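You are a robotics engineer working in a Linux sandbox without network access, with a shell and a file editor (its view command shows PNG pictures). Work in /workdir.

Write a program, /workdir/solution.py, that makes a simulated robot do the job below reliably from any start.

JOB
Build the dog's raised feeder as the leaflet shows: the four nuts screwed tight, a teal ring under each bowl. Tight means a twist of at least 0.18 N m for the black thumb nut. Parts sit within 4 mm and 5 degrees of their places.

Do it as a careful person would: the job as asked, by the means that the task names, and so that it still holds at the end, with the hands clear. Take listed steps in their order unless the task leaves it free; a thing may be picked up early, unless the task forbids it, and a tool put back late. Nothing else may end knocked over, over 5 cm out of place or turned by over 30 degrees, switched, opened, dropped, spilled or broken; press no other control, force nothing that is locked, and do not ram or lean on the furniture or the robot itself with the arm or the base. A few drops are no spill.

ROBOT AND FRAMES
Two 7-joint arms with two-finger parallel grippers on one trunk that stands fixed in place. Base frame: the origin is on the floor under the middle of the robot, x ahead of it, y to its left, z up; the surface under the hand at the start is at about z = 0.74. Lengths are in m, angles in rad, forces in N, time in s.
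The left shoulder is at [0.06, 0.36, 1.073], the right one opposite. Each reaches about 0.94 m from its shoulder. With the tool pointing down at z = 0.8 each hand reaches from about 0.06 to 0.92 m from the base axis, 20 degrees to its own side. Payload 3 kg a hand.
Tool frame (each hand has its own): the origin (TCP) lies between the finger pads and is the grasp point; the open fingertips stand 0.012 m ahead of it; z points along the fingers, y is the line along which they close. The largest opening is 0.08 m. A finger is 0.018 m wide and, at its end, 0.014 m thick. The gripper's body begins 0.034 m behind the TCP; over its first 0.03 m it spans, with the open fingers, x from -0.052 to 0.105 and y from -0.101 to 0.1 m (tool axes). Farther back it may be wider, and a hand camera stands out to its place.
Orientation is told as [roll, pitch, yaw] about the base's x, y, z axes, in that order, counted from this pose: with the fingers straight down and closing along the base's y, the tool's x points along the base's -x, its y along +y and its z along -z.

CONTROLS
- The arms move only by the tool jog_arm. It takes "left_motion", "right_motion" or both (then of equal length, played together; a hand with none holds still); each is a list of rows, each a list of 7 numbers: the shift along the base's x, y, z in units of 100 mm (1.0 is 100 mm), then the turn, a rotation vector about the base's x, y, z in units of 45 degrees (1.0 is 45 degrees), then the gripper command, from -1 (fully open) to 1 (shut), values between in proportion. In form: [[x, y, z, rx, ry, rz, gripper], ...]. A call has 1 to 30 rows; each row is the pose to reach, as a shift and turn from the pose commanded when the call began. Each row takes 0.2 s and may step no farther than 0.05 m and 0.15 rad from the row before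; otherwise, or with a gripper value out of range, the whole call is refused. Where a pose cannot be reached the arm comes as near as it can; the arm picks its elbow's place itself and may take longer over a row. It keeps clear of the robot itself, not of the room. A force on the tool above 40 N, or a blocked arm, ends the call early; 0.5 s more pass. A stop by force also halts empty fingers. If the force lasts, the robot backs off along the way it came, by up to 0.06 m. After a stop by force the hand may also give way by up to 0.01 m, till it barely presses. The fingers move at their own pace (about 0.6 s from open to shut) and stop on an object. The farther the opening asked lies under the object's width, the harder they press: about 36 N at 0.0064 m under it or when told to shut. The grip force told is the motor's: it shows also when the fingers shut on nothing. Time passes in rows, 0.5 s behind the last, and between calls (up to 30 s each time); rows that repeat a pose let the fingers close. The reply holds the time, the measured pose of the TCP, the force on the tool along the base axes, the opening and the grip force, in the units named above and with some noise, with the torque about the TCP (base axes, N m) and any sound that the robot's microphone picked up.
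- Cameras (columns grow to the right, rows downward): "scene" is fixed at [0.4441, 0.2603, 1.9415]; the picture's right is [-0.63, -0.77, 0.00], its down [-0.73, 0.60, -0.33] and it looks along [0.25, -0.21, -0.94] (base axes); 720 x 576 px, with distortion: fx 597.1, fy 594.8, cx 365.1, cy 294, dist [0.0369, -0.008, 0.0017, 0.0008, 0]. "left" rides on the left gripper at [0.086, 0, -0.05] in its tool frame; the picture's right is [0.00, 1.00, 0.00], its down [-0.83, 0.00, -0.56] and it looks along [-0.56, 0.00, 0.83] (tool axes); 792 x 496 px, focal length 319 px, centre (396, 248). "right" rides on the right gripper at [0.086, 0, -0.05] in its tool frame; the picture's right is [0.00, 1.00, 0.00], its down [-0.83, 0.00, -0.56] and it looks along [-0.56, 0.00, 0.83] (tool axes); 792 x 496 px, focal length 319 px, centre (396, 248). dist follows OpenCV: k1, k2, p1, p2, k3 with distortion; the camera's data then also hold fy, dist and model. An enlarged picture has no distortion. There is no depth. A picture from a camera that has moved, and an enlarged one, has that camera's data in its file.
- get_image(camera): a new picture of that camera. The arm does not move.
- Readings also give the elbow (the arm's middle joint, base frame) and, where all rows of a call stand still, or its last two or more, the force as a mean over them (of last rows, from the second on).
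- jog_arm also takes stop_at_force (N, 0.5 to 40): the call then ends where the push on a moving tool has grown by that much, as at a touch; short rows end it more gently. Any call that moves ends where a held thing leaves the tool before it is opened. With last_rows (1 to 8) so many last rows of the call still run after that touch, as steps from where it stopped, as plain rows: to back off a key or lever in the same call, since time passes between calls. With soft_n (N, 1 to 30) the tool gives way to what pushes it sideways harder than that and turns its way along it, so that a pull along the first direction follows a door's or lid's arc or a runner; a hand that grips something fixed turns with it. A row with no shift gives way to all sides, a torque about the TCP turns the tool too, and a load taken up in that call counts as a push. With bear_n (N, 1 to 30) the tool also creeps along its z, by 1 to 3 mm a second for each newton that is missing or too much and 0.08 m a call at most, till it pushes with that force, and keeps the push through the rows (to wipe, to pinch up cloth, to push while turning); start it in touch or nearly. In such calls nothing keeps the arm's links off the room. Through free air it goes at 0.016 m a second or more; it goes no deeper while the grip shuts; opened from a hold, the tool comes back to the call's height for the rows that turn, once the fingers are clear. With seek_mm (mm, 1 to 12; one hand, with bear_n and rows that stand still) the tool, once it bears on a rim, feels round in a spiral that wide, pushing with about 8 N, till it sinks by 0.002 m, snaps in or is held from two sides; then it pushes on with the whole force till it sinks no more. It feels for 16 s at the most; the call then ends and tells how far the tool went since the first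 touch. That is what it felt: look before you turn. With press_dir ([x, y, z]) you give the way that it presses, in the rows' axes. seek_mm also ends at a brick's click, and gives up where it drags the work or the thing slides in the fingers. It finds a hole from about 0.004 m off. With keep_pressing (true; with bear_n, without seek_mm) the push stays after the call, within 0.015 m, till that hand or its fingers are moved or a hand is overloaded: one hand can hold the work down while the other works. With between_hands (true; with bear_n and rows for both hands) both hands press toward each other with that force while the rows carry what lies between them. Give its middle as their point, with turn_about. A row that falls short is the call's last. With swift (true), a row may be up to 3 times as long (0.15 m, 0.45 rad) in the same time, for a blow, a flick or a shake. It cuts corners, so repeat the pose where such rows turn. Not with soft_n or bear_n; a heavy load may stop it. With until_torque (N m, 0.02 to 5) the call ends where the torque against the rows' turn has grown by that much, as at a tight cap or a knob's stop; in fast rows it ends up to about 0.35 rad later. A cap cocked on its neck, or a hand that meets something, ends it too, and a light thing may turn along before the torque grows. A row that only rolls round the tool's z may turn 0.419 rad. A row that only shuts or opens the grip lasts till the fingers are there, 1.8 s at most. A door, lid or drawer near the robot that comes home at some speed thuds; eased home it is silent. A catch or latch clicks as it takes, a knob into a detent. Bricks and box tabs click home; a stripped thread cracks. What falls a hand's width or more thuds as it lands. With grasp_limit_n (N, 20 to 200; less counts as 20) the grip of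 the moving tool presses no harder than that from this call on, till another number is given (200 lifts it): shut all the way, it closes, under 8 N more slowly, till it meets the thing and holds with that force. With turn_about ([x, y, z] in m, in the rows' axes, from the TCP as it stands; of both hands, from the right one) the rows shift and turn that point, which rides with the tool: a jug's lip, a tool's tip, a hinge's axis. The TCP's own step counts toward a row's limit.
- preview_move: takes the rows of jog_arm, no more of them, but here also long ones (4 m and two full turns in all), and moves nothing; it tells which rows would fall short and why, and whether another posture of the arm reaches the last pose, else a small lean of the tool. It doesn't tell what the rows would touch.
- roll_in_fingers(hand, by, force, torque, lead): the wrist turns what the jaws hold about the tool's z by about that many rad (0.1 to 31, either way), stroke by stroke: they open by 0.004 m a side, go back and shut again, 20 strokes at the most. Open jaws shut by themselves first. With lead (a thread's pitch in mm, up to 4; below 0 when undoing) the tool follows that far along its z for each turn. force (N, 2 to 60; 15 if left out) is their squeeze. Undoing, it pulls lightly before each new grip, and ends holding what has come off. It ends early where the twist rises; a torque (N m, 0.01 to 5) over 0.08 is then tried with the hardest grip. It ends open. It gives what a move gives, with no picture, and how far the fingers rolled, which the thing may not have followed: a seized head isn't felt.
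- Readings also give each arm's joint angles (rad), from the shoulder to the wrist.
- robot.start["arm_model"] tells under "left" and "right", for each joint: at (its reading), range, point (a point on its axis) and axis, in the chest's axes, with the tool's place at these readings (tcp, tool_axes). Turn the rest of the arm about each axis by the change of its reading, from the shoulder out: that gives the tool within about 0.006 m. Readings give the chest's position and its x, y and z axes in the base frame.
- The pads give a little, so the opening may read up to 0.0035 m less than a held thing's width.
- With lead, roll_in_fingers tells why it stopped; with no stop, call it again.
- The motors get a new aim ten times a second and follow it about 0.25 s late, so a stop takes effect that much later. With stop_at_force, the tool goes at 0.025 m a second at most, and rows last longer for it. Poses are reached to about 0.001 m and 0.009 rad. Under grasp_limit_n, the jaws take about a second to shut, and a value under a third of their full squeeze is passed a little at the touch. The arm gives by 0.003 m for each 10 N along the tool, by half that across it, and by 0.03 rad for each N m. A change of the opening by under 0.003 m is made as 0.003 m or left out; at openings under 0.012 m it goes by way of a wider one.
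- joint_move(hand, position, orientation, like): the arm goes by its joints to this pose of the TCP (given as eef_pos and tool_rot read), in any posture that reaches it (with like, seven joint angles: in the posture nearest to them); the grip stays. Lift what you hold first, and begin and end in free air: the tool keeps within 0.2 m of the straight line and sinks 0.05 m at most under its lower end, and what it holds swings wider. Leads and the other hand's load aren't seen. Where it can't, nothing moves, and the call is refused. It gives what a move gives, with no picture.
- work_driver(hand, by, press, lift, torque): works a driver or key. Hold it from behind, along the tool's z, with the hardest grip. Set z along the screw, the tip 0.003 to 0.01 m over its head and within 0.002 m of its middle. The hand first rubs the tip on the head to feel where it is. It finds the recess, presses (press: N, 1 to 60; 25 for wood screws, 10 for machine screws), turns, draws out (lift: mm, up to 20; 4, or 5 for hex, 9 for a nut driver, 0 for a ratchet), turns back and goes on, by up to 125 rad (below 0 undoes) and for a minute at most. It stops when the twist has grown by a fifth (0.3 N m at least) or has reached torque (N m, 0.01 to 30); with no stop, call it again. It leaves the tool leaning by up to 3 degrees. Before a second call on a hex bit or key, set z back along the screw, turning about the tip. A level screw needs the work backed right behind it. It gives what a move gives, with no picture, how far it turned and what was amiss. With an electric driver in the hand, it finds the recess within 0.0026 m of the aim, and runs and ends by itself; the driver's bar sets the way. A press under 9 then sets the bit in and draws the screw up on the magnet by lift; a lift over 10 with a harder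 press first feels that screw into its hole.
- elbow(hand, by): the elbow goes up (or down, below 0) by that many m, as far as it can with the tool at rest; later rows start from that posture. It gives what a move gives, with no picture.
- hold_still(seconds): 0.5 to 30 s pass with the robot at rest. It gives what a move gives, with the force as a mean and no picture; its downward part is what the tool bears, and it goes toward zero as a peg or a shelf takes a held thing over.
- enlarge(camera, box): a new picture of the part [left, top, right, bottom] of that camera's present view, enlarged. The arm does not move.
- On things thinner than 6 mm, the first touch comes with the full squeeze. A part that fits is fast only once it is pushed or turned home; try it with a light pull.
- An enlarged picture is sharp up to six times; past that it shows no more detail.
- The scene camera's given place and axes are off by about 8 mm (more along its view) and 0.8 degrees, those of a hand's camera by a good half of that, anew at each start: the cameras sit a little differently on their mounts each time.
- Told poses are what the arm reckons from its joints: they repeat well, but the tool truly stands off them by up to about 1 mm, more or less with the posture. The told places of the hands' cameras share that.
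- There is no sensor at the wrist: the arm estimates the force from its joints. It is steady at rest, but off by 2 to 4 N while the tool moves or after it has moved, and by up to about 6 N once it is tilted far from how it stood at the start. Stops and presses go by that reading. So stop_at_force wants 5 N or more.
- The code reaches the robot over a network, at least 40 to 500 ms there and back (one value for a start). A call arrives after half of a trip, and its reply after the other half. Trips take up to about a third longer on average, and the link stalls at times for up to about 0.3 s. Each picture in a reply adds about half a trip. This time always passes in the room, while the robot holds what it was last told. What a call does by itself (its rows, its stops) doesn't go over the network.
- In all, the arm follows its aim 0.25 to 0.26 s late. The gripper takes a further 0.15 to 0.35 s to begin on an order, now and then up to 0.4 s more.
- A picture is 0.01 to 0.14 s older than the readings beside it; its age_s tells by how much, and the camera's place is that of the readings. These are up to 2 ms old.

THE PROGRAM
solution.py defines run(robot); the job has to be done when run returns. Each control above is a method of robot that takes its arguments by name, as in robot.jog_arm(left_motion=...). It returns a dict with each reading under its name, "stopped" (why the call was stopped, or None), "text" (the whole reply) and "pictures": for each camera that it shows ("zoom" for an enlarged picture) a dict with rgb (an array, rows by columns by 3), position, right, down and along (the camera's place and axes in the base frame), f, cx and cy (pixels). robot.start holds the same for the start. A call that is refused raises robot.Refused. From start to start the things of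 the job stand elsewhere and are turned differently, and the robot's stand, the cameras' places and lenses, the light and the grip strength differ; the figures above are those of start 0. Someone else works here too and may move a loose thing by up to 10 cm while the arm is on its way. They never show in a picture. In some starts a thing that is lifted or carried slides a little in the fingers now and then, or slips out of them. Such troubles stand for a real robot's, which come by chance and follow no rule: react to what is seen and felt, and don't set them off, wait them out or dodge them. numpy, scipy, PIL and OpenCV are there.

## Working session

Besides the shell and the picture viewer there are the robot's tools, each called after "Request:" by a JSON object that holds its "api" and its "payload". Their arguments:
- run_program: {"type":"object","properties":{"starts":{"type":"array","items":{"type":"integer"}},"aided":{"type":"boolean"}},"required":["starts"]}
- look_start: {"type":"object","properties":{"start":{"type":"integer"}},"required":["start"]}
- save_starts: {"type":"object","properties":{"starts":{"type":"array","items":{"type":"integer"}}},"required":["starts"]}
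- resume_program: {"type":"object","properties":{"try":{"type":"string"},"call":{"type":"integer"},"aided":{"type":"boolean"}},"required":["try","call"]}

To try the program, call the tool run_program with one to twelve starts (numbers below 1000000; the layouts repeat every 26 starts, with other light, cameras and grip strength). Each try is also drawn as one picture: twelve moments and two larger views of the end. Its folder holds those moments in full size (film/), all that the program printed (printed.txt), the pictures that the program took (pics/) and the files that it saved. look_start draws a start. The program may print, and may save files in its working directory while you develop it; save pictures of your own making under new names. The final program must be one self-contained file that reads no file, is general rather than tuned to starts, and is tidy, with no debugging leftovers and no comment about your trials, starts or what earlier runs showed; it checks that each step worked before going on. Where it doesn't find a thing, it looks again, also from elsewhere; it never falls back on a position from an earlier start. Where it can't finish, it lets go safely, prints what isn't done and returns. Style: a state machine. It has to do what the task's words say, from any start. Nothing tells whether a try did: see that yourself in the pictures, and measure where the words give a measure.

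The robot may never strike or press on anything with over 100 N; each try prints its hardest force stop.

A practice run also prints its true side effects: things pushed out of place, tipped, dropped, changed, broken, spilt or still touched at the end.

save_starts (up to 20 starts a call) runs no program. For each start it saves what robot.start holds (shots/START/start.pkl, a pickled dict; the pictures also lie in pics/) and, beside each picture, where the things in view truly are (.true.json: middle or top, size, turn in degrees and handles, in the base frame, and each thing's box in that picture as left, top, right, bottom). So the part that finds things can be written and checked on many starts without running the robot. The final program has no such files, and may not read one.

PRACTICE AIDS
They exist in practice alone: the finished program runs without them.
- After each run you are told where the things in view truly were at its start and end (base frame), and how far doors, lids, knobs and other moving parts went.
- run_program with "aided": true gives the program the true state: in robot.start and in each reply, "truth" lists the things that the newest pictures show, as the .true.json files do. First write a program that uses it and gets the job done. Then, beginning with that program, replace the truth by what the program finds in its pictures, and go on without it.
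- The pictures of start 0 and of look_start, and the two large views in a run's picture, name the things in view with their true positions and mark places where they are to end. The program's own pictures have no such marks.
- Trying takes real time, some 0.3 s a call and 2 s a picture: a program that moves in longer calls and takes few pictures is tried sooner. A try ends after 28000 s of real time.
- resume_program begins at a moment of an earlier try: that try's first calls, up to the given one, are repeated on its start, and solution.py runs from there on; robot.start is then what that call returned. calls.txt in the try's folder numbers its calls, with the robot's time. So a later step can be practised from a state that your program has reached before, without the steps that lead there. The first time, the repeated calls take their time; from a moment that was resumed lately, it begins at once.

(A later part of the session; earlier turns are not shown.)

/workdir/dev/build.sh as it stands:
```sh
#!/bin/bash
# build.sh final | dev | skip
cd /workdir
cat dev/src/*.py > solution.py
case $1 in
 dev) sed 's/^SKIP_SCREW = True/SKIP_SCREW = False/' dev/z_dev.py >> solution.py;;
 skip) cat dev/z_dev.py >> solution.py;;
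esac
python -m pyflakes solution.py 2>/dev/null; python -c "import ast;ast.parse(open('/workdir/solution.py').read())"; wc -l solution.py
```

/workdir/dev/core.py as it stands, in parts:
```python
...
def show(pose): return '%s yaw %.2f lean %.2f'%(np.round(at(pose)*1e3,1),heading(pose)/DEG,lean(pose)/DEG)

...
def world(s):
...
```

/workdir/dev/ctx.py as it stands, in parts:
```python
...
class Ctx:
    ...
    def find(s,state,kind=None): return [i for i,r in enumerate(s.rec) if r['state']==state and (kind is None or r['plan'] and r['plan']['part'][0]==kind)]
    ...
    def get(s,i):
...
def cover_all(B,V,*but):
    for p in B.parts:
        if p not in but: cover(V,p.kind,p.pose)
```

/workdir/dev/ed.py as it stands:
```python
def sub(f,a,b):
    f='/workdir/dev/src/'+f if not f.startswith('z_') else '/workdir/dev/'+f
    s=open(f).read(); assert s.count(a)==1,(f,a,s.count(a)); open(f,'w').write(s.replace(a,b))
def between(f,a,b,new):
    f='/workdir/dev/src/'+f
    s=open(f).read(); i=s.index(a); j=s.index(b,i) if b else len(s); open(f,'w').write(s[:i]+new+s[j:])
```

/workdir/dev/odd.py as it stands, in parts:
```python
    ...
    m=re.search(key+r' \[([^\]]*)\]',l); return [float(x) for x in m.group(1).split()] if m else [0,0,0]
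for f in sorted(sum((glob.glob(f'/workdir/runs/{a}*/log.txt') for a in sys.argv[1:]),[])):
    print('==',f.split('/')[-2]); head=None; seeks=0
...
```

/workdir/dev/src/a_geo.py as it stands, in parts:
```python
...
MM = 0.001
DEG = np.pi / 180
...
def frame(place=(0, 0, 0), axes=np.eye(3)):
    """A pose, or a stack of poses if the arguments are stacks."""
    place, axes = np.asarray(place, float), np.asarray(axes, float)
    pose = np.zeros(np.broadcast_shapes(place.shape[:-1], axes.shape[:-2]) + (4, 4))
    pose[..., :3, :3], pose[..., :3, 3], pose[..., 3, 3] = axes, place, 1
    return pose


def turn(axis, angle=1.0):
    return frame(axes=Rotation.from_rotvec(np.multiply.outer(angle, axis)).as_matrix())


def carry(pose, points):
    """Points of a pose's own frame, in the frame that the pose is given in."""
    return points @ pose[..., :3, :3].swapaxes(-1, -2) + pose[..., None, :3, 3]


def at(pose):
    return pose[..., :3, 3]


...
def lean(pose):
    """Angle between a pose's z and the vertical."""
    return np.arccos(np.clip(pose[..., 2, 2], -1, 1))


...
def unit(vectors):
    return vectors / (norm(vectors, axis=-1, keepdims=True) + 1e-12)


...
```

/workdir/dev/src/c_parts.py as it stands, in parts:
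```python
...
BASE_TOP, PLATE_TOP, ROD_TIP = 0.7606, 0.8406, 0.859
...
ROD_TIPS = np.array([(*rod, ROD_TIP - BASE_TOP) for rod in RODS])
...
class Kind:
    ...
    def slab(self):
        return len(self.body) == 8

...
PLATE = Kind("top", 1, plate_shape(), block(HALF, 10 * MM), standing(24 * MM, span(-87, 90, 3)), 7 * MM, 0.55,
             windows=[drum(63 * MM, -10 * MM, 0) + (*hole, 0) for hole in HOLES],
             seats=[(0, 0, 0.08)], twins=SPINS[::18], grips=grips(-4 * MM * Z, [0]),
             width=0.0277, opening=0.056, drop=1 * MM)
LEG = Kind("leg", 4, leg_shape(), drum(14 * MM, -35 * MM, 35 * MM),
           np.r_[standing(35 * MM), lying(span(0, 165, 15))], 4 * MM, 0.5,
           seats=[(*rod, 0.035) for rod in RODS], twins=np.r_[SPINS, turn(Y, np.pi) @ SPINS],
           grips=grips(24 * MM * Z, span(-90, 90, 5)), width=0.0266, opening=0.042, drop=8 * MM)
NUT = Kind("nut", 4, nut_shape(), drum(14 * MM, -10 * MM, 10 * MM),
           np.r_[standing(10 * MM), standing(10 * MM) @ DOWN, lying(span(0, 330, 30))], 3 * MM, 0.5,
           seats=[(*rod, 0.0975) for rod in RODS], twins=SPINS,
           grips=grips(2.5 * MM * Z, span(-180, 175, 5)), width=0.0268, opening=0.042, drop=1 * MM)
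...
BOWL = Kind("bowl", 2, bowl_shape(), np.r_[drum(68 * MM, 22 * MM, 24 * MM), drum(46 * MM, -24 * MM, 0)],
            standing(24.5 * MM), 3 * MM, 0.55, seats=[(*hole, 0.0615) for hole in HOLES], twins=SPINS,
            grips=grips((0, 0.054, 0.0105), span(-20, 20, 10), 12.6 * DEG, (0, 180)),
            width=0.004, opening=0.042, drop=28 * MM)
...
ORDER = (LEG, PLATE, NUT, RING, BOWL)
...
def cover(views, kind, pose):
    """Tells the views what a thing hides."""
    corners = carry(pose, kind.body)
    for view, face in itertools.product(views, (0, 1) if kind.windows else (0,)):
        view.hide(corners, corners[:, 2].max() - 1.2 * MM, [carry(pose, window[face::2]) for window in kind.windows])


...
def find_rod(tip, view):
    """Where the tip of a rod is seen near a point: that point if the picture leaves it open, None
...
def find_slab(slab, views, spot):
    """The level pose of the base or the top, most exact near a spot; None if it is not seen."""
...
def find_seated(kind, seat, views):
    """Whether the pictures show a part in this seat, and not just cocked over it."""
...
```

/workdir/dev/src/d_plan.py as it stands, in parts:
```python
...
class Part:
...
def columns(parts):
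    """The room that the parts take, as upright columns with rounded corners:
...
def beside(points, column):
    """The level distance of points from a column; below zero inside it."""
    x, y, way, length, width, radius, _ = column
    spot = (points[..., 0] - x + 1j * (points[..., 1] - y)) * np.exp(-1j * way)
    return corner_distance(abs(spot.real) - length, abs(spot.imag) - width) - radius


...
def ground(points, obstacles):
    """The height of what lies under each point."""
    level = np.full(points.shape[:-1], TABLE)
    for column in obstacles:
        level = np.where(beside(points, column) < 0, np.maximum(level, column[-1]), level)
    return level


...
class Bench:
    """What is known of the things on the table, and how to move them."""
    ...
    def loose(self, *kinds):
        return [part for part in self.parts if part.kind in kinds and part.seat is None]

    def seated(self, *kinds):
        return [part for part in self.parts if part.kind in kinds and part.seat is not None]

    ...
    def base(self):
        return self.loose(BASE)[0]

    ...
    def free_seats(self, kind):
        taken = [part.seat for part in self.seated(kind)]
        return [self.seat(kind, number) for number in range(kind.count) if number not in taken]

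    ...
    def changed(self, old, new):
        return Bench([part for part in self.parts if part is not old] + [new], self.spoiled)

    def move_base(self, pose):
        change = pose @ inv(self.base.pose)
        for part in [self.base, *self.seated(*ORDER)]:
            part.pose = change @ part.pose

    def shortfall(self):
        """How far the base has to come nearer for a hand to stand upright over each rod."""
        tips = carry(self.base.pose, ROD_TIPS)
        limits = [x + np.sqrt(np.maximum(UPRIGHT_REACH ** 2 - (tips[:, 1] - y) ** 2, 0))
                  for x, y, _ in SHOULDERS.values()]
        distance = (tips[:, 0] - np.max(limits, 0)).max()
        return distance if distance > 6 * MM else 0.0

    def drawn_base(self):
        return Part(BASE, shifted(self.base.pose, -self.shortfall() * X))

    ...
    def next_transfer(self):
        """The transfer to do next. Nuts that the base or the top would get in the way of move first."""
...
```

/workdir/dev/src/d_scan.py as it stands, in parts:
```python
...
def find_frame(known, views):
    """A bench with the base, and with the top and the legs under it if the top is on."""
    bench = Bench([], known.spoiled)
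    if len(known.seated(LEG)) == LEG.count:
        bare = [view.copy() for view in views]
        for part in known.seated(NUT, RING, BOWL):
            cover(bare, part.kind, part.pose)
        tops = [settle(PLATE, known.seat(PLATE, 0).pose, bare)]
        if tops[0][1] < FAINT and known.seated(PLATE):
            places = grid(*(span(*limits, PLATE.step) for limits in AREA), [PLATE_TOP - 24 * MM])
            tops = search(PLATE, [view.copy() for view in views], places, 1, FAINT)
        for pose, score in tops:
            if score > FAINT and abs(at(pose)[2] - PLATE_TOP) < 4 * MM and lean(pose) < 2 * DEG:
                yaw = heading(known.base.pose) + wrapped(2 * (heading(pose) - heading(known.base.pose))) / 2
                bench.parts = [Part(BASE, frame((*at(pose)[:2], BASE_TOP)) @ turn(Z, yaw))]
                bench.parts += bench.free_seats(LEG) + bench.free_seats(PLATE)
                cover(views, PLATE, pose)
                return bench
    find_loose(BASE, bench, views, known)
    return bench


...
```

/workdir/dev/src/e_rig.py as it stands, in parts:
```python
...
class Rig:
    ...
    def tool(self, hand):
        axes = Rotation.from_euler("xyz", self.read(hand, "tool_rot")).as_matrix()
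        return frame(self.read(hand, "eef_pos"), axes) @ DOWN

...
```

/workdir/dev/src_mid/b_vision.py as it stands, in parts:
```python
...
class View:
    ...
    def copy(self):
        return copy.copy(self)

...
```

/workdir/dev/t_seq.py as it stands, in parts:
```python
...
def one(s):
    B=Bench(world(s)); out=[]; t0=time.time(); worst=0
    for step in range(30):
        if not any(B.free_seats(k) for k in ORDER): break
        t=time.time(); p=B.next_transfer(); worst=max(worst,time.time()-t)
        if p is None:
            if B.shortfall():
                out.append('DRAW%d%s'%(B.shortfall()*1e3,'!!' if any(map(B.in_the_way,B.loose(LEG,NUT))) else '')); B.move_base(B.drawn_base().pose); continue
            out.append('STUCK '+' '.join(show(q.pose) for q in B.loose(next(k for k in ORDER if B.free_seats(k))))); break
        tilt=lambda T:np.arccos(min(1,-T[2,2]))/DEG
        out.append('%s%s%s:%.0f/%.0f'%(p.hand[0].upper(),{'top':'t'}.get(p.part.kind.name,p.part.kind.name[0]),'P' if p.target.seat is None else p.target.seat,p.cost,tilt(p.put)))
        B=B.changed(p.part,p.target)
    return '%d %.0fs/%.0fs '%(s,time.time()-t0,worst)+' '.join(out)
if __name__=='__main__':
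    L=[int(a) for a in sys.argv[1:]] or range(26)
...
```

```bash
cd /workdir/dev && export OMP_NUM_THREADS=1 OPENBLAS_NUM_THREADS=1 && cat > t_seat.py <<'E'
# find_seated / find_slab / find_rod on recorded pictures, true and false cases
from ctx import *
import sys
from multiprocessing import Pool
L={}
def spy(name):
    f=globals()[name]
    def g(*a,**k): r=f(*a,**k); L[name]=r; return r
    globals()[name]=g
    import core; setattr(core,name,g)
spy('fit'); spy('match')
def one(run):
    C=Ctx(run); R=[]
    for i in C.find('release'):
        B,P,V=C.get(i); k=P.part.kind
        if not V or P.target.seat is None: continue
        B=B.changed(P.part,P.target); slab=(B.seated(PLATE) or [B.base])[0]; W=[V[0].copy()]; cover_all(B,W,slab)
        pose=find_slab(slab,W,at(P.target.pose)); f=L['fit'][1]
        if pose is None: R.append((run,i,k.name,'NOSLAB',f)); continue
        B.move_base(pose@inv(slab.pose)@B.base.pose); cover_all(B,V,P.target)
        ok=find_seated(k,P.target.pose,V); p=L['fit'][0]
        R.append((run,i,k.name,bool(ok),round(float(L['match'][0]),2) if len(L['match'])==1 else -1,((at(p)-at(P.target.pose))*1e3).round(1),round(lean(p)/DEG,1),C.rec[i+1]['state']))
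    for i in C.find('carry'):
        B,P,V=C.get(i); k=P.part.kind
        if not V or P.target.seat is None: continue
        cover(V,k,V[0].tool@P.hold); W=[v.copy() for v in V]; cover_all(B,W,P.part)
        if k is not PLATE:
            ok=find_seated(k,P.target.pose,W); R.append((run,i,'empty '+k.name,bool(ok),round(float(L['match'][0]),2) if len(L['match'])==1 else -1))
        if k.small:
            tip=carry(B.base.pose,ROD_TIPS)[P.target.seat]; side=V[-1].eye[:3,0]*[1,1,0]
            a=find_rod(tip,W[-1]); b=find_rod(tip+0.016*unit(side),W[-1])
            R.append((run,i,'rod','NONE' if a is None else 'open' if a is tip else 'seen','NONE' if b is None else 'other'))
    return R
cv2.setNumThreads(1)
runs=sorted(r.split('/')[-1] for a in sys.argv[1:] for r in glob.glob(f'/workdir/runs/{a}*'))
R=sum(Pool(2).map(one,runs),[])
from collections import Counter
print(Counter((r[2],r[3]) for r in R)); print(Counter(r[4] for r in R if r[2]=='rod'))
for k in dict.fromkeys(r[2] for r in R if r[2]!='rod'): print(k,np.percentile([r[4] for r in R if r[2]==k],[0,10,50,90,100]).round(2))
for r in R:
    if r[2]=='rod': bad=r[3]=='NONE'
    elif r[2].startswith('empty'): bad=r[3]
    else: bad=r[3] is not True or r[7]!='decide' or r[4]<0.6
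    if bad: print(*r)
E
time python t_seat.py 014 015 016
```

```text
Counter({('rod', 'seen'): 89, ('empty leg', False): 52, ('leg', True): 48, ('nut', True): 43, ('empty nut', False): 43, ('empty ring', False): 21, ('bowl', True): 18, ('empty bowl', False): 18, ('ring', True): 15, ('top', True): 11, ('rod', 'open'): 6, ('ring', False): 5, ('top', 'NOSLAB'): 1})
Counter({'other': 60, 'NONE': 35})
leg [0.75 0.82 0.94 0.97 0.98]
top [0.19 0.4  0.65 0.67 0.69]
nut [0.65 0.75 0.93 0.97 0.99]
empty leg [-1.   -0.16 -0.1   0.09  0.18]
empty nut [-1.   -1.   -0.15  0.12  0.27]
ring [-1.   -1.    0.97  0.98  0.98]
bowl [0.87 0.89 0.9  0.93 0.93]
empty ring [-1.  -1.  -1.  -1.  -0.2]
empty bowl [-1. -1. -1. -1. -1.]
014_start0 61 nut True 0.98 [-0.  -0.3 -0.2] 0.3 recover
014_start29 72 ring False -1 [0.4 1.3 7.4] 5.8 decide
014_start46 43 nut True 0.96 [ 1.6 -2.4 -3.3] 0.4 recover
016_start83 70 nut True 0.94 [ 1.1  0.7 -3.2] 0.6 recover
016_start84 71 ring False -1 [ 0.4 -1.7  6.4] 6.1 recover
016_start84 78 ring False -1 [-2.6  0.5  6.4] 5.9 recover
016_start86 78 ring False -1 [1.5 1.2 7.8] 6.3 decide
016_start90 11 leg True 0.94 [-0.1 -0.1 -0.1] 0.0 recover
016_start90 49 top NOSLAB 0.1857430143488778
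016_start98 42 top True 0.38 [0.1 0.5 1.2] 0.7 decide
016_start98 80 ring False -1 [3.9 0.6 7.3] 5.8 decide
real	0m24.587s
user	0m47.093s
sys	0m0.958s
```

```bash
cd /workdir/dev && export OMP_NUM_THREADS=1 OPENBLAS_NUM_THREADS=1 && python - <<'E'
from ed import *
sub('d_scan.py','abs(at(pose)[2] - PLATE_TOP) < 4 * MM and lean(pose) < 2 * DEG','abs(at(pose)[2] - PLATE_TOP) < 8 * MM and lean(pose) < 3.5 * DEG')
E
cat > t_mc.py <<'E'
# planner under a mover (mode m) or a drop (mode d)
from core import *
import time, sys, random
def finish(B,out,hook=None):
    for step in range(34):
        if not any(B.free_seats(k) for k in ORDER): return True
        p=B.next_transfer()
        if p is None:
            if B.shortfall():
                out.append('DRAW%d%s'%(B.shortfall()*1e3,'!!' if any(map(B.in_the_way,B.loose(LEG,NUT))) else '')); B=Bench([replace(q) for q in B.parts]); B.move_base(B.drawn_base().pose); continue
            out.append('STUCK '+' '.join(show(q.pose) for q in B.loose(next(k for k in ORDER if B.free_seats(k))))); return False
        if hook is not None: hook.append((B,p))
        out.append('%s%s%s:%.0f'%(p.hand[0].upper(),{'top':'t'}.get(p.part.kind.name,p.part.kind.name[0]),'P' if p.target.seat is None else p.target.seat,p.cost))
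        B=B.changed(p.part,p.target)
        if hook is None and STOP(B): return True
    out.append('LOOP'); return False
def place(B,part,rnd,mode,p):
    k=part.kind; others=[q for q in B.parts if q is not part]
    for _ in range(300):
        a=rnd.uniform(0,6.28)
        if mode=='m': c=at(part.pose)+rnd.uniform(.04,.1)*np.array([np.cos(a),np.sin(a),0])
        else: u=rnd.random()**1.5; c=at(part.pose)*(1-u)+at(p.target.pose)*u+rnd.uniform(0,.05)*np.array([np.cos(a),np.sin(a),0])
        if not(0.545+k.radius<c[0]<0.99-k.radius): continue
        stance=frame(axes=part.pose[:3,:3]) if mode=='m' else turn(Z,rnd.uniform(0,6.28))@frame(axes=k.stances[rnd.choice([0,1,-1,-1])][:3,:3])
        pts=carry(frame(c)@stance,k.body); slabs=columns([q for q in others if q.kind.slab]); g=ground(pts,slabs)
        if k.small and g.max()-g.min()>1e-3 or g.max()>(0.75 if mode=='m' else 0.85): continue
        if any(beside(np.r_[pts,[c]],col).min()<0.004 for col in columns(others) if col[-1]>g.max()+0.002): continue
        return frame((c[0],c[1],g.max()-carry(stance,k.body)[:,2].min()))@stance
if __name__=='__main__':
  mode=sys.argv[1]; n=int(sys.argv[2]); tot=bad=0
  for s in range(26):
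    rnd=random.Random(s); H=[]; finish(Bench(world(s)),[],H)
    for t in range(n):
        B,p=rnd.choice([h for h in H if h[1].part.kind is not PLATE and (mode=='m' or h[1].part.kind.small)]); pose=place(B,p.part,rnd,mode,p)
        if pose is None: continue
        k=p.part.kind; STOP=lambda B:not B.free_seats(NUT if k.small else BOWL)
        B2=B.changed(p.part,Part(k,pose)); out=[]; ok=finish(B2,out); tot+=1
        if not ok or any('!!' in o for o in out):
            bad+=1; print(s,t,k.name,at(p.part.pose).round(3),'->',show(pose),'base',at(B.base.pose).round(3),'seated',len(B.seated(*ORDER)),' '.join(out),flush=True)
            pickle.dump([(q.kind.name,q.pose,q.seat) for q in B2.parts],open(f'mc/{mode}{s}_{t}.pkl','wb'))
  print('done',mode,bad,'of',tot)
E
mkdir -p mc; ./build.sh dev; (nohup sh -c 'python t_mc.py m 8 > mc_m.txt 2>&1; python t_mc.py d 6 > mc_d.txt 2>&1' >/dev/null 2>&1 &); sleep 60; cat mc_m.txt
```

```text
1641 solution.py
```

Request:
{"api": "run_program", "payload": {"starts": [83,90,107,115,116,118,121,124], "aided": true}}

```text
start 83: the program ran to its end; ended at 1491 s after 458 calls; force stops 0; side effects: none; picture: runs/018_start83/film.png
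truly, at the start (base frame, m): feeder base middle [0.765, 0.135, 0.8], turned -90.0 degrees; feeder top middle [0.763, 0.533, 0.767], turned 0.0 degrees; white leg middle [0.903, 0.4, 0.783], turned 180.0 degrees; white leg middle [0.768, 0.399, 0.783], turned 119.0 degrees; white leg middle [0.951, 0.229, 0.775], turned -3.0 degrees; white leg middle [0.583, 0.16, 0.775], turned 99.0 degrees; teal ring middle [0.667, -0.147, 0.755], turned 90.0 degrees; small steel bowl middle [0.845, -0.161, 0.772], turned 61.0 degrees; teal ring middle [0.613, -0.376, 0.753], turned 152.0 degrees; small steel bowl middle [0.84, -0.376, 0.772], turned 109.0 degrees; black thumb nut middle [0.55, 0.434, 0.75], turned -22.0 degrees; black thumb nut middle [0.598, 0.31, 0.75], turned -56.0 degrees; black thumb nut middle [0.634, 0.16, 0.75], turned -170.0 degrees; black thumb nut middle [0.568, 0.358, 0.751], turned -174.0 degrees; grey parts board middle [0.763, 0.485, 0.751], turned 0.0 degrees; grey bowl board middle [0.745, -0.225, 0.744], turned -90.0 degrees
truly, at the end (base frame, m): feeder base middle [0.704, 0.129, 0.8], turned -89.0 degrees; feeder top middle [0.704, 0.128, 0.836], turned 92.0 degrees; white leg middle [0.779, -0.03, 0.796], turned -72.0 degrees; white leg middle [0.638, -0.034, 0.796], turned 81.0 degrees; teal ring middle [0.702, 0.206, 0.836], turned 122.0 degrees; small steel bowl middle [0.703, 0.207, 0.822], turned 94.0 degrees; teal ring middle [0.705, 0.051, 0.836], turned -135.0 degrees; small steel bowl middle [0.707, 0.051, 0.822], turned 142.0 degrees; black thumb nut middle [0.638, -0.033, 0.851], turned -78.0 degrees; black thumb nut middle [0.77, 0.29, 0.851], turned -52.0 degrees; black thumb nut middle [0.778, -0.029, 0.851], turned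 170.0 degrees; black thumb nut middle [0.63, 0.287, 0.851], turned 118.0 degrees

start 90: the program ran to its end; ended at 1655 s after 495 calls; force stops 0; side effects: none; picture: runs/018_start90/film.png
truly, at the start (base frame, m): feeder base middle [0.765, 0.185, 0.8], turned -90.0 degrees; feeder top middle [0.763, 0.583, 0.767], turned 0.0 degrees; white leg middle [0.881, 0.452, 0.783], turned 59.0 degrees; white leg middle [0.722, 0.457, 0.783], turned -68.0 degrees; white leg middle [0.589, 0.437, 0.783], turned 139.0 degrees; white leg middle [0.622, 0.333, 0.775], turned 46.0 degrees; teal ring middle [0.667, -0.097, 0.755], turned 90.0 degrees; small steel bowl middle [0.823, -0.097, 0.772], turned 90.0 degrees; teal ring middle [0.621, -0.305, 0.754], turned -46.0 degrees; small steel bowl middle [0.819, -0.312, 0.772], turned -88.0 degrees; black thumb nut middle [0.591, 0.27, 0.75], turned -159.0 degrees; black thumb nut middle [0.941, 0.289, 0.75], turned 68.0 degrees; black thumb nut middle [0.591, 0.178, 0.75], turned 174.0 degrees; black thumb nut middle [0.609, 0.116, 0.75], turned 93.0 degrees; grey bowl board middle [0.745, -0.175, 0.744], turned -90.0 degrees
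truly, at the end (base frame, m): feeder base middle [0.701, 0.192, 0.8], turned -92.0 degrees; feeder top middle [0.7, 0.192, 0.836], turned 88.0 degrees; white leg middle [0.767, 0.029, 0.796], turned 5.0 degrees; white leg middle [0.626, 0.033, 0.796], turned -119.0 degrees; teal ring middle [0.704, 0.271, 0.836], turned 114.0 degrees; small steel bowl middle [0.707, 0.271, 0.822], turned 122.0 degrees; teal ring middle [0.698, 0.114, 0.836], turned 28.0 degrees; small steel bowl middle [0.697, 0.115, 0.822], turned -56.0 degrees; black thumb nut middle [0.636, 0.354, 0.851], turned -136.0 degrees; black thumb nut middle [0.766, 0.029, 0.851], turned 28.0 degrees; black thumb nut middle [0.776, 0.349, 0.851], turned -131.0 degrees; black thumb nut middle [0.626, 0.034, 0.851], turned 75.0 degrees
fetch: the nut is not where it was

start 107: the program ran to its end; ended at 1659 s after 566 calls; force stops 0; side effects: none; picture: runs/018_start107/film.png
truly, at the start (base frame, m): feeder base middle [0.765, 0.135, 0.8], turned -90.0 degrees; feeder top middle [0.763, 0.533, 0.767], turned 0.0 degrees; white leg middle [0.903, 0.4, 0.783], turned 180.0 degrees; white leg middle [0.72, 0.405, 0.783], turned 113.0 degrees; white leg middle [0.94, 0.341, 0.783], turned -26.0 degrees; white leg middle [0.768, 0.365, 0.783], turned 180.0 degrees; teal ring middle [0.665, -0.182, 0.755], turned -79.0 degrees; small steel bowl middle [0.876, -0.154, 0.772], turned -8.0 degrees; teal ring middle [0.642, -0.393, 0.754], turned 129.0 degrees; small steel bowl middle [0.827, -0.311, 0.772], turned 90.0 degrees; black thumb nut middle [0.934, 0.221, 0.75], turned -62.0 degrees; black thumb nut middle [0.576, 0.258, 0.75], turned 10.0 degrees; black thumb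 nut middle [0.631, 0.306, 0.75], turned 71.0 degrees; black thumb nut middle [0.568, 0.31, 0.75], turned -16.0 degrees; grey bowl board middle [0.749, -0.233, 0.744], turned -90.0 degrees; grey parts board middle [0.763, 0.485, 0.751], turned 0.0 degrees
truly, at the end (base frame, m): feeder base middle [0.699, 0.135, 0.8], turned -90.0 degrees; feeder top middle [0.698, 0.136, 0.836], turned 90.0 degrees; white leg middle [0.768, -0.024, 0.796], turned -57.0 degrees; white leg middle [0.628, -0.024, 0.796], turned 150.0 degrees; teal ring middle [0.699, 0.214, 0.836], turned -47.0 degrees; small steel bowl middle [0.698, 0.214, 0.822], turned 25.0 degrees; teal ring middle [0.699, 0.059, 0.836], turned 164.0 degrees; small steel bowl middle [0.697, 0.059, 0.822], turned 119.0 degrees; black thumb nut middle [0.77, 0.295, 0.851], turned -52.0 degrees; black thumb nut middle [0.629, -0.024, 0.851], turned -18.0 degrees; black thumb nut middle [0.63, 0.296, 0.851], turned 62.0 degrees; black thumb nut middle [0.769, -0.025, 0.851], turned -76.0 degrees
fetch: stopped in row 8 (left hand): the held thing left the tool; the commanded pose is now the measured one
fetch: the ring is not where it was
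fetch: the ring is not where it was
fetch: the ring is not where it was
fetch: the ring is not where it was
fetch: the ring is not where it was

start 115: the program ran to its end; ended at 1758 s after 581 calls; force stops 0; side effects: none; picture: runs/018_start115/film.png
truly, at the start (base frame, m): feeder base middle [0.765, 0.085, 0.8], turned -90.0 degrees; feeder top middle [0.763, 0.483, 0.767], turned 0.0 degrees; white leg middle [0.903, 0.35, 0.783], turned 180.0 degrees; white leg middle [0.858, 0.315, 0.783], turned 180.0 degrees; white leg middle [0.948, 0.188, 0.775], turned -61.0 degrees; white leg middle [0.799, 0.345, 0.783], turned 173.0 degrees; teal ring middle [0.667, -0.197, 0.755], turned 90.0 degrees; small steel bowl middle [0.843, -0.18, 0.772], turned 88.0 degrees; teal ring middle [0.634, -0.414, 0.754], turned -64.0 degrees; small steel bowl middle [0.857, -0.408, 0.772], turned 154.0 degrees; black thumb nut middle [0.552, 0.3, 0.753], turned 93.0 degrees; black thumb nut middle [0.615, 0.202, 0.75], turned -92.0 degrees; black thumb nut middle [0.586, 0.251, 0.75], turned -91.0 degrees; black thumb nut middle [0.62, 0.071, 0.75], turned -5.0 degrees; grey bowl board middle [0.745, -0.275, 0.744], turned -90.0 degrees
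truly, at the end (base frame, m): feeder base middle [0.712, 0.094, 0.8], turned -87.0 degrees; feeder top middle [0.712, 0.095, 0.836], turned 93.0 degrees; white leg middle [0.775, 0.258, 0.796], turned 163.0 degrees; white leg middle [0.65, -0.068, 0.796], turned 122.0 degrees; white leg middle [0.789, -0.062, 0.796], turned -75.0 degrees; white leg middle [0.635, 0.252, 0.796], turned 162.0 degrees; teal ring middle [0.71, 0.174, 0.836], turned 121.0 degrees; small steel bowl middle [0.712, 0.173, 0.822], turned 98.0 degrees; teal ring middle [0.717, 0.017, 0.836], turned -31.0 degrees; small steel bowl middle [0.719, 0.017, 0.822], turned -172.0 degrees; black thumb nut middle [0.635, 0.251, 0.851], turned -83.0 degrees; black thumb nut middle [0.775, 0.257, 0.851], turned -171.0 degrees; black thumb nut middle [0.789, -0.062, 0.851], turned 178.0 degrees; black thumb nut middle [0.649, -0.069, 0.851], turned -26.0 degrees
fetch: the leg is not where it was
release: the leg does not sit in its place
fetch: the nut is not where it was
fetch: the nut is not where it was
fetch: the nut is not where it was
fetch: the nut is not where it was

start 116: the program ran to its end; ended at 494 s after 278 calls; force stops 0; side effects: none; picture: runs/018_start116/film.png
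truly, at the start (base frame, m): feeder base middle [0.765, 0.185, 0.8], turned -90.0 degrees; feeder top middle [0.763, 0.583, 0.767], turned 0.0 degrees; white leg middle [0.881, 0.452, 0.783], turned 59.0 degrees; white leg middle [0.722, 0.457, 0.783], turned -68.0 degrees; white leg middle [0.589, 0.437, 0.783], turned 139.0 degrees; white leg middle [0.622, 0.333, 0.775], turned 46.0 degrees; teal ring middle [0.667, -0.097, 0.755], turned 90.0 degrees; small steel bowl middle [0.823, -0.097, 0.772], turned 90.0 degrees; teal ring middle [0.621, -0.304, 0.754], turned -46.0 degrees; small steel bowl middle [0.819, -0.312, 0.772], turned -88.0 degrees; black thumb nut middle [0.591, 0.27, 0.75], turned -159.0 degrees; black thumb nut middle [0.941, 0.289, 0.75], turned 68.0 degrees; black thumb nut middle [0.59, 0.178, 0.75], turned 174.0 degrees; black thumb nut middle [0.609, 0.116, 0.75], turned 93.0 degrees; grey bowl board middle [0.745, -0.175, 0.744], turned -90.0 degrees
truly, at the end (base frame, m): feeder base middle [0.706, 0.181, 0.8], turned -91.0 degrees; feeder top middle [0.763, 0.583, 0.767], turned 0.0 degrees; white leg middle [0.777, 0.34, 0.796], turned -150.0 degrees; white leg middle [0.637, 0.342, 0.796], turned -91.0 degrees; white leg middle [0.633, 0.022, 0.796], turned -39.0 degrees; white leg middle [0.601, 0.246, 0.753], turned -1.0 degrees; teal ring middle [0.667, -0.097, 0.755], turned 90.0 degrees; small steel bowl middle [0.823, -0.097, 0.772], turned 90.0 degrees; teal ring middle [0.621, -0.304, 0.754], turned -46.0 degrees; small steel bowl middle [0.819, -0.312, 0.772], turned -88.0 degrees; black thumb nut middle [0.606, 0.448, 0.758], turned -88.0 degrees; black thumb nut middle [0.774, 0.448, 0.758], turned 48.0 degrees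; black thumb nut middle [0.721, -0.237, 0.758], turned 124.0 degrees; black thumb nut middle [0.624, -0.194, 0.758], turned 93.0 degrees
carry: stopped in row 5 (left hand): the held thing left the tool; the commanded pose is now the measured one
fetch: stopped in row 8 (left hand): the held thing left the tool; the commanded pose is now the measured one
release: the leg does not sit in its place
Not done: 1 leg(s) not in place
Not done: 1 top(s) not in place
Not done: 4 nut(s) not in place
Not done: 2 ring(s) not in place
Not done: 2 bowl(s) not in place

start 118: the program ran to its end; ended at 278 s after 164 calls; force stops 0; side effects: none; picture: runs/018_start118/film.png
truly, at the start (base frame, m): feeder base middle [0.815, 0.085, 0.8], turned -90.0 degrees; feeder top middle [0.813, 0.483, 0.767], turned 0.0 degrees; white leg middle [0.953, 0.35, 0.783], turned 180.0 degrees; white leg middle [0.818, 0.356, 0.783], turned -173.0 degrees; white leg middle [0.863, 0.35, 0.783], turned 180.0 degrees; white leg middle [0.628, 0.079, 0.775], turned -28.0 degrees; teal ring middle [0.669, -0.21, 0.755], turned 28.0 degrees; small steel bowl middle [0.873, -0.197, 0.772], turned 90.0 degrees; teal ring middle [0.698, -0.415, 0.755], turned -174.0 degrees; small steel bowl middle [0.896, -0.442, 0.771], turned 9.0 degrees; black thumb nut middle [0.751, 0.359, 0.758], turned -143.0 degrees; black thumb nut middle [0.607, 0.317, 0.75], turned 76.0 degrees; black thumb nut middle [0.693, 0.35, 0.758], turned 180.0 degrees; black thumb nut middle [0.659, 0.163, 0.75], turned -41.0 degrees; grey bowl board middle [0.795, -0.275, 0.744], turned -90.0 degrees
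truly, at the end (base frame, m): feeder base middle [0.73, 0.085, 0.8], turned -90.0 degrees; feeder top middle [0.813, 0.483, 0.767], turned 0.0 degrees; white leg middle [0.908, 0.367, 0.761], turned -110.0 degrees; white leg middle [0.658, 0.244, 0.796], turned 177.0 degrees; white leg middle [0.66, -0.076, 0.796], turned 159.0 degrees; white leg middle [0.801, -0.075, 0.796], turned -48.0 degrees; teal ring middle [0.669, -0.21, 0.755], turned 28.0 degrees; small steel bowl middle [0.873, -0.197, 0.772], turned 90.0 degrees; teal ring middle [0.698, -0.415, 0.755], turned -174.0 degrees; small steel bowl middle [0.896, -0.442, 0.771], turned 9.0 degrees; black thumb nut middle [0.751, 0.359, 0.758], turned -143.0 degrees; black thumb nut middle [0.607, 0.317, 0.75], turned 76.0 degrees; black thumb nut middle [0.693, 0.35, 0.758], turned 180.0 degrees; black thumb nut middle [0.77, -0.306, 0.758], turned -61.0 degrees
fetch: stopped in row 7 (left hand): the held thing left the tool; the commanded pose is now the measured one
Not found: 1 leg(s)
Not done: 1 leg(s) not in place
Not done: 1 top(s) not in place
Not done: 4 nut(s) not in place
Not done: 2 ring(s) not in place
Not done: 2 bowl(s) not in place

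start 121: the program ran to its end; ended at 1440 s after 416 calls; force stops 0; side effects: none; picture: runs/018_start121/film.png
truly, at the start (base frame, m): feeder base middle [0.765, 0.085, 0.8], turned -90.0 degrees; feeder top middle [0.763, 0.483, 0.767], turned 0.0 degrees; white leg middle [0.903, 0.35, 0.783], turned 180.0 degrees; white leg middle [0.626, 0.209, 0.775], turned 123.0 degrees; white leg middle [0.954, 0.248, 0.775], turned -40.0 degrees; white leg middle [0.571, 0.263, 0.775], turned -177.0 degrees; teal ring middle [0.649, -0.183, 0.755], turned 89.0 degrees; small steel bowl middle [0.823, -0.197, 0.772], turned 90.0 degrees; teal ring middle [0.612, -0.37, 0.755], turned 175.0 degrees; small steel bowl middle [0.872, -0.409, 0.772], turned -116.0 degrees; black thumb nut middle [0.63, 0.085, 0.75], turned -8.0 degrees; black thumb nut middle [0.573, 0.083, 0.75], turned -92.0 degrees; black thumb nut middle [0.844, 0.356, 0.758], turned -91.0 degrees; black thumb nut middle [0.592, 0.134, 0.75], turned -176.0 degrees; grey bowl board middle [0.745, -0.275, 0.744], turned -90.0 degrees
truly, at the end (base frame, m): feeder base middle [0.724, 0.082, 0.8], turned -90.0 degrees; feeder top middle [0.723, 0.083, 0.836], turned 90.0 degrees; white leg middle [0.794, 0.242, 0.796], turned 160.0 degrees; white leg middle [0.653, -0.078, 0.796], turned 99.0 degrees; white leg middle [0.793, -0.078, 0.796], turned -60.0 degrees; white leg middle [0.653, 0.242, 0.796], turned -179.0 degrees; teal ring middle [0.723, 0.16, 0.836], turned 117.0 degrees; small steel bowl middle [0.722, 0.008, 0.822], turned 131.0 degrees; teal ring middle [0.723, 0.006, 0.836], turned -156.0 degrees; small steel bowl middle [0.723, 0.161, 0.822], turned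 -66.0 degrees; black thumb nut middle [0.654, 0.242, 0.851], turned -57.0 degrees; black thumb nut middle [0.654, -0.078, 0.851], turned -111.0 degrees; black thumb nut middle [0.794, 0.242, 0.851], turned -139.0 degrees; black thumb nut middle [0.794, -0.078, 0.851], turned -179.0 degrees

start 124: the program ran to its end; ended at 1557 s after 495 calls; force stops 0; side effects: none; picture: runs/018_start124/film.png
truly, at the start (base frame, m): feeder base middle [0.765, 0.185, 0.8], turned -90.0 degrees; feeder top middle [0.76, 0.587, 0.767], turned 0.0 degrees; white leg middle [0.901, 0.455, 0.783], turned -180.0 degrees; white leg middle [0.944, 0.308, 0.775], turned 164.0 degrees; white leg middle [0.549, 0.355, 0.753], turned 171.0 degrees; white leg middle [0.6, 0.326, 0.775], turned -28.0 degrees; teal ring middle [0.667, -0.097, 0.755], turned 90.0 degrees; small steel bowl middle [0.823, -0.136, 0.772], turned 86.0 degrees; teal ring middle [0.667, -0.253, 0.755], turned 90.0 degrees; small steel bowl middle [0.858, -0.341, 0.771], turned -66.0 degrees; black thumb nut middle [0.926, 0.256, 0.75], turned 85.0 degrees; black thumb nut middle [0.669, 0.468, 0.758], turned -3.0 degrees; black thumb nut middle [0.605, 0.24, 0.75], turned 86.0 degrees; black thumb nut middle [0.593, 0.443, 0.758], turned 12.0 degrees; grey bowl board middle [0.745, -0.175, 0.744], turned -90.0 degrees; grey parts board middle [0.76, 0.539, 0.751], turned 0.0 degrees
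truly, at the end (base frame, m): feeder base middle [0.705, 0.18, 0.8], turned -91.0 degrees; feeder top middle [0.705, 0.18, 0.836], turned 89.0 degrees; white leg middle [0.774, 0.019, 0.796], turned 134.0 degrees; white leg middle [0.634, 0.022, 0.796], turned -136.0 degrees; white leg middle [0.638, 0.341, 0.796], turned -29.0 degrees; teal ring middle [0.707, 0.257, 0.836], turned 119.0 degrees; small steel bowl middle [0.707, 0.257, 0.822], turned 141.0 degrees; teal ring middle [0.704, 0.102, 0.836], turned 145.0 degrees; small steel bowl middle [0.706, 0.102, 0.822], turned -43.0 degrees; black thumb nut middle [0.774, 0.019, 0.851], turned 61.0 degrees; black thumb nut middle [0.634, 0.021, 0.851], turned -50.0 degrees; black thumb nut middle [0.777, 0.339, 0.851], turned 107.0 degrees; black thumb nut middle [0.637, 0.341, 0.851], turned -16.0 degrees
lower: the ring does not go into its place
```

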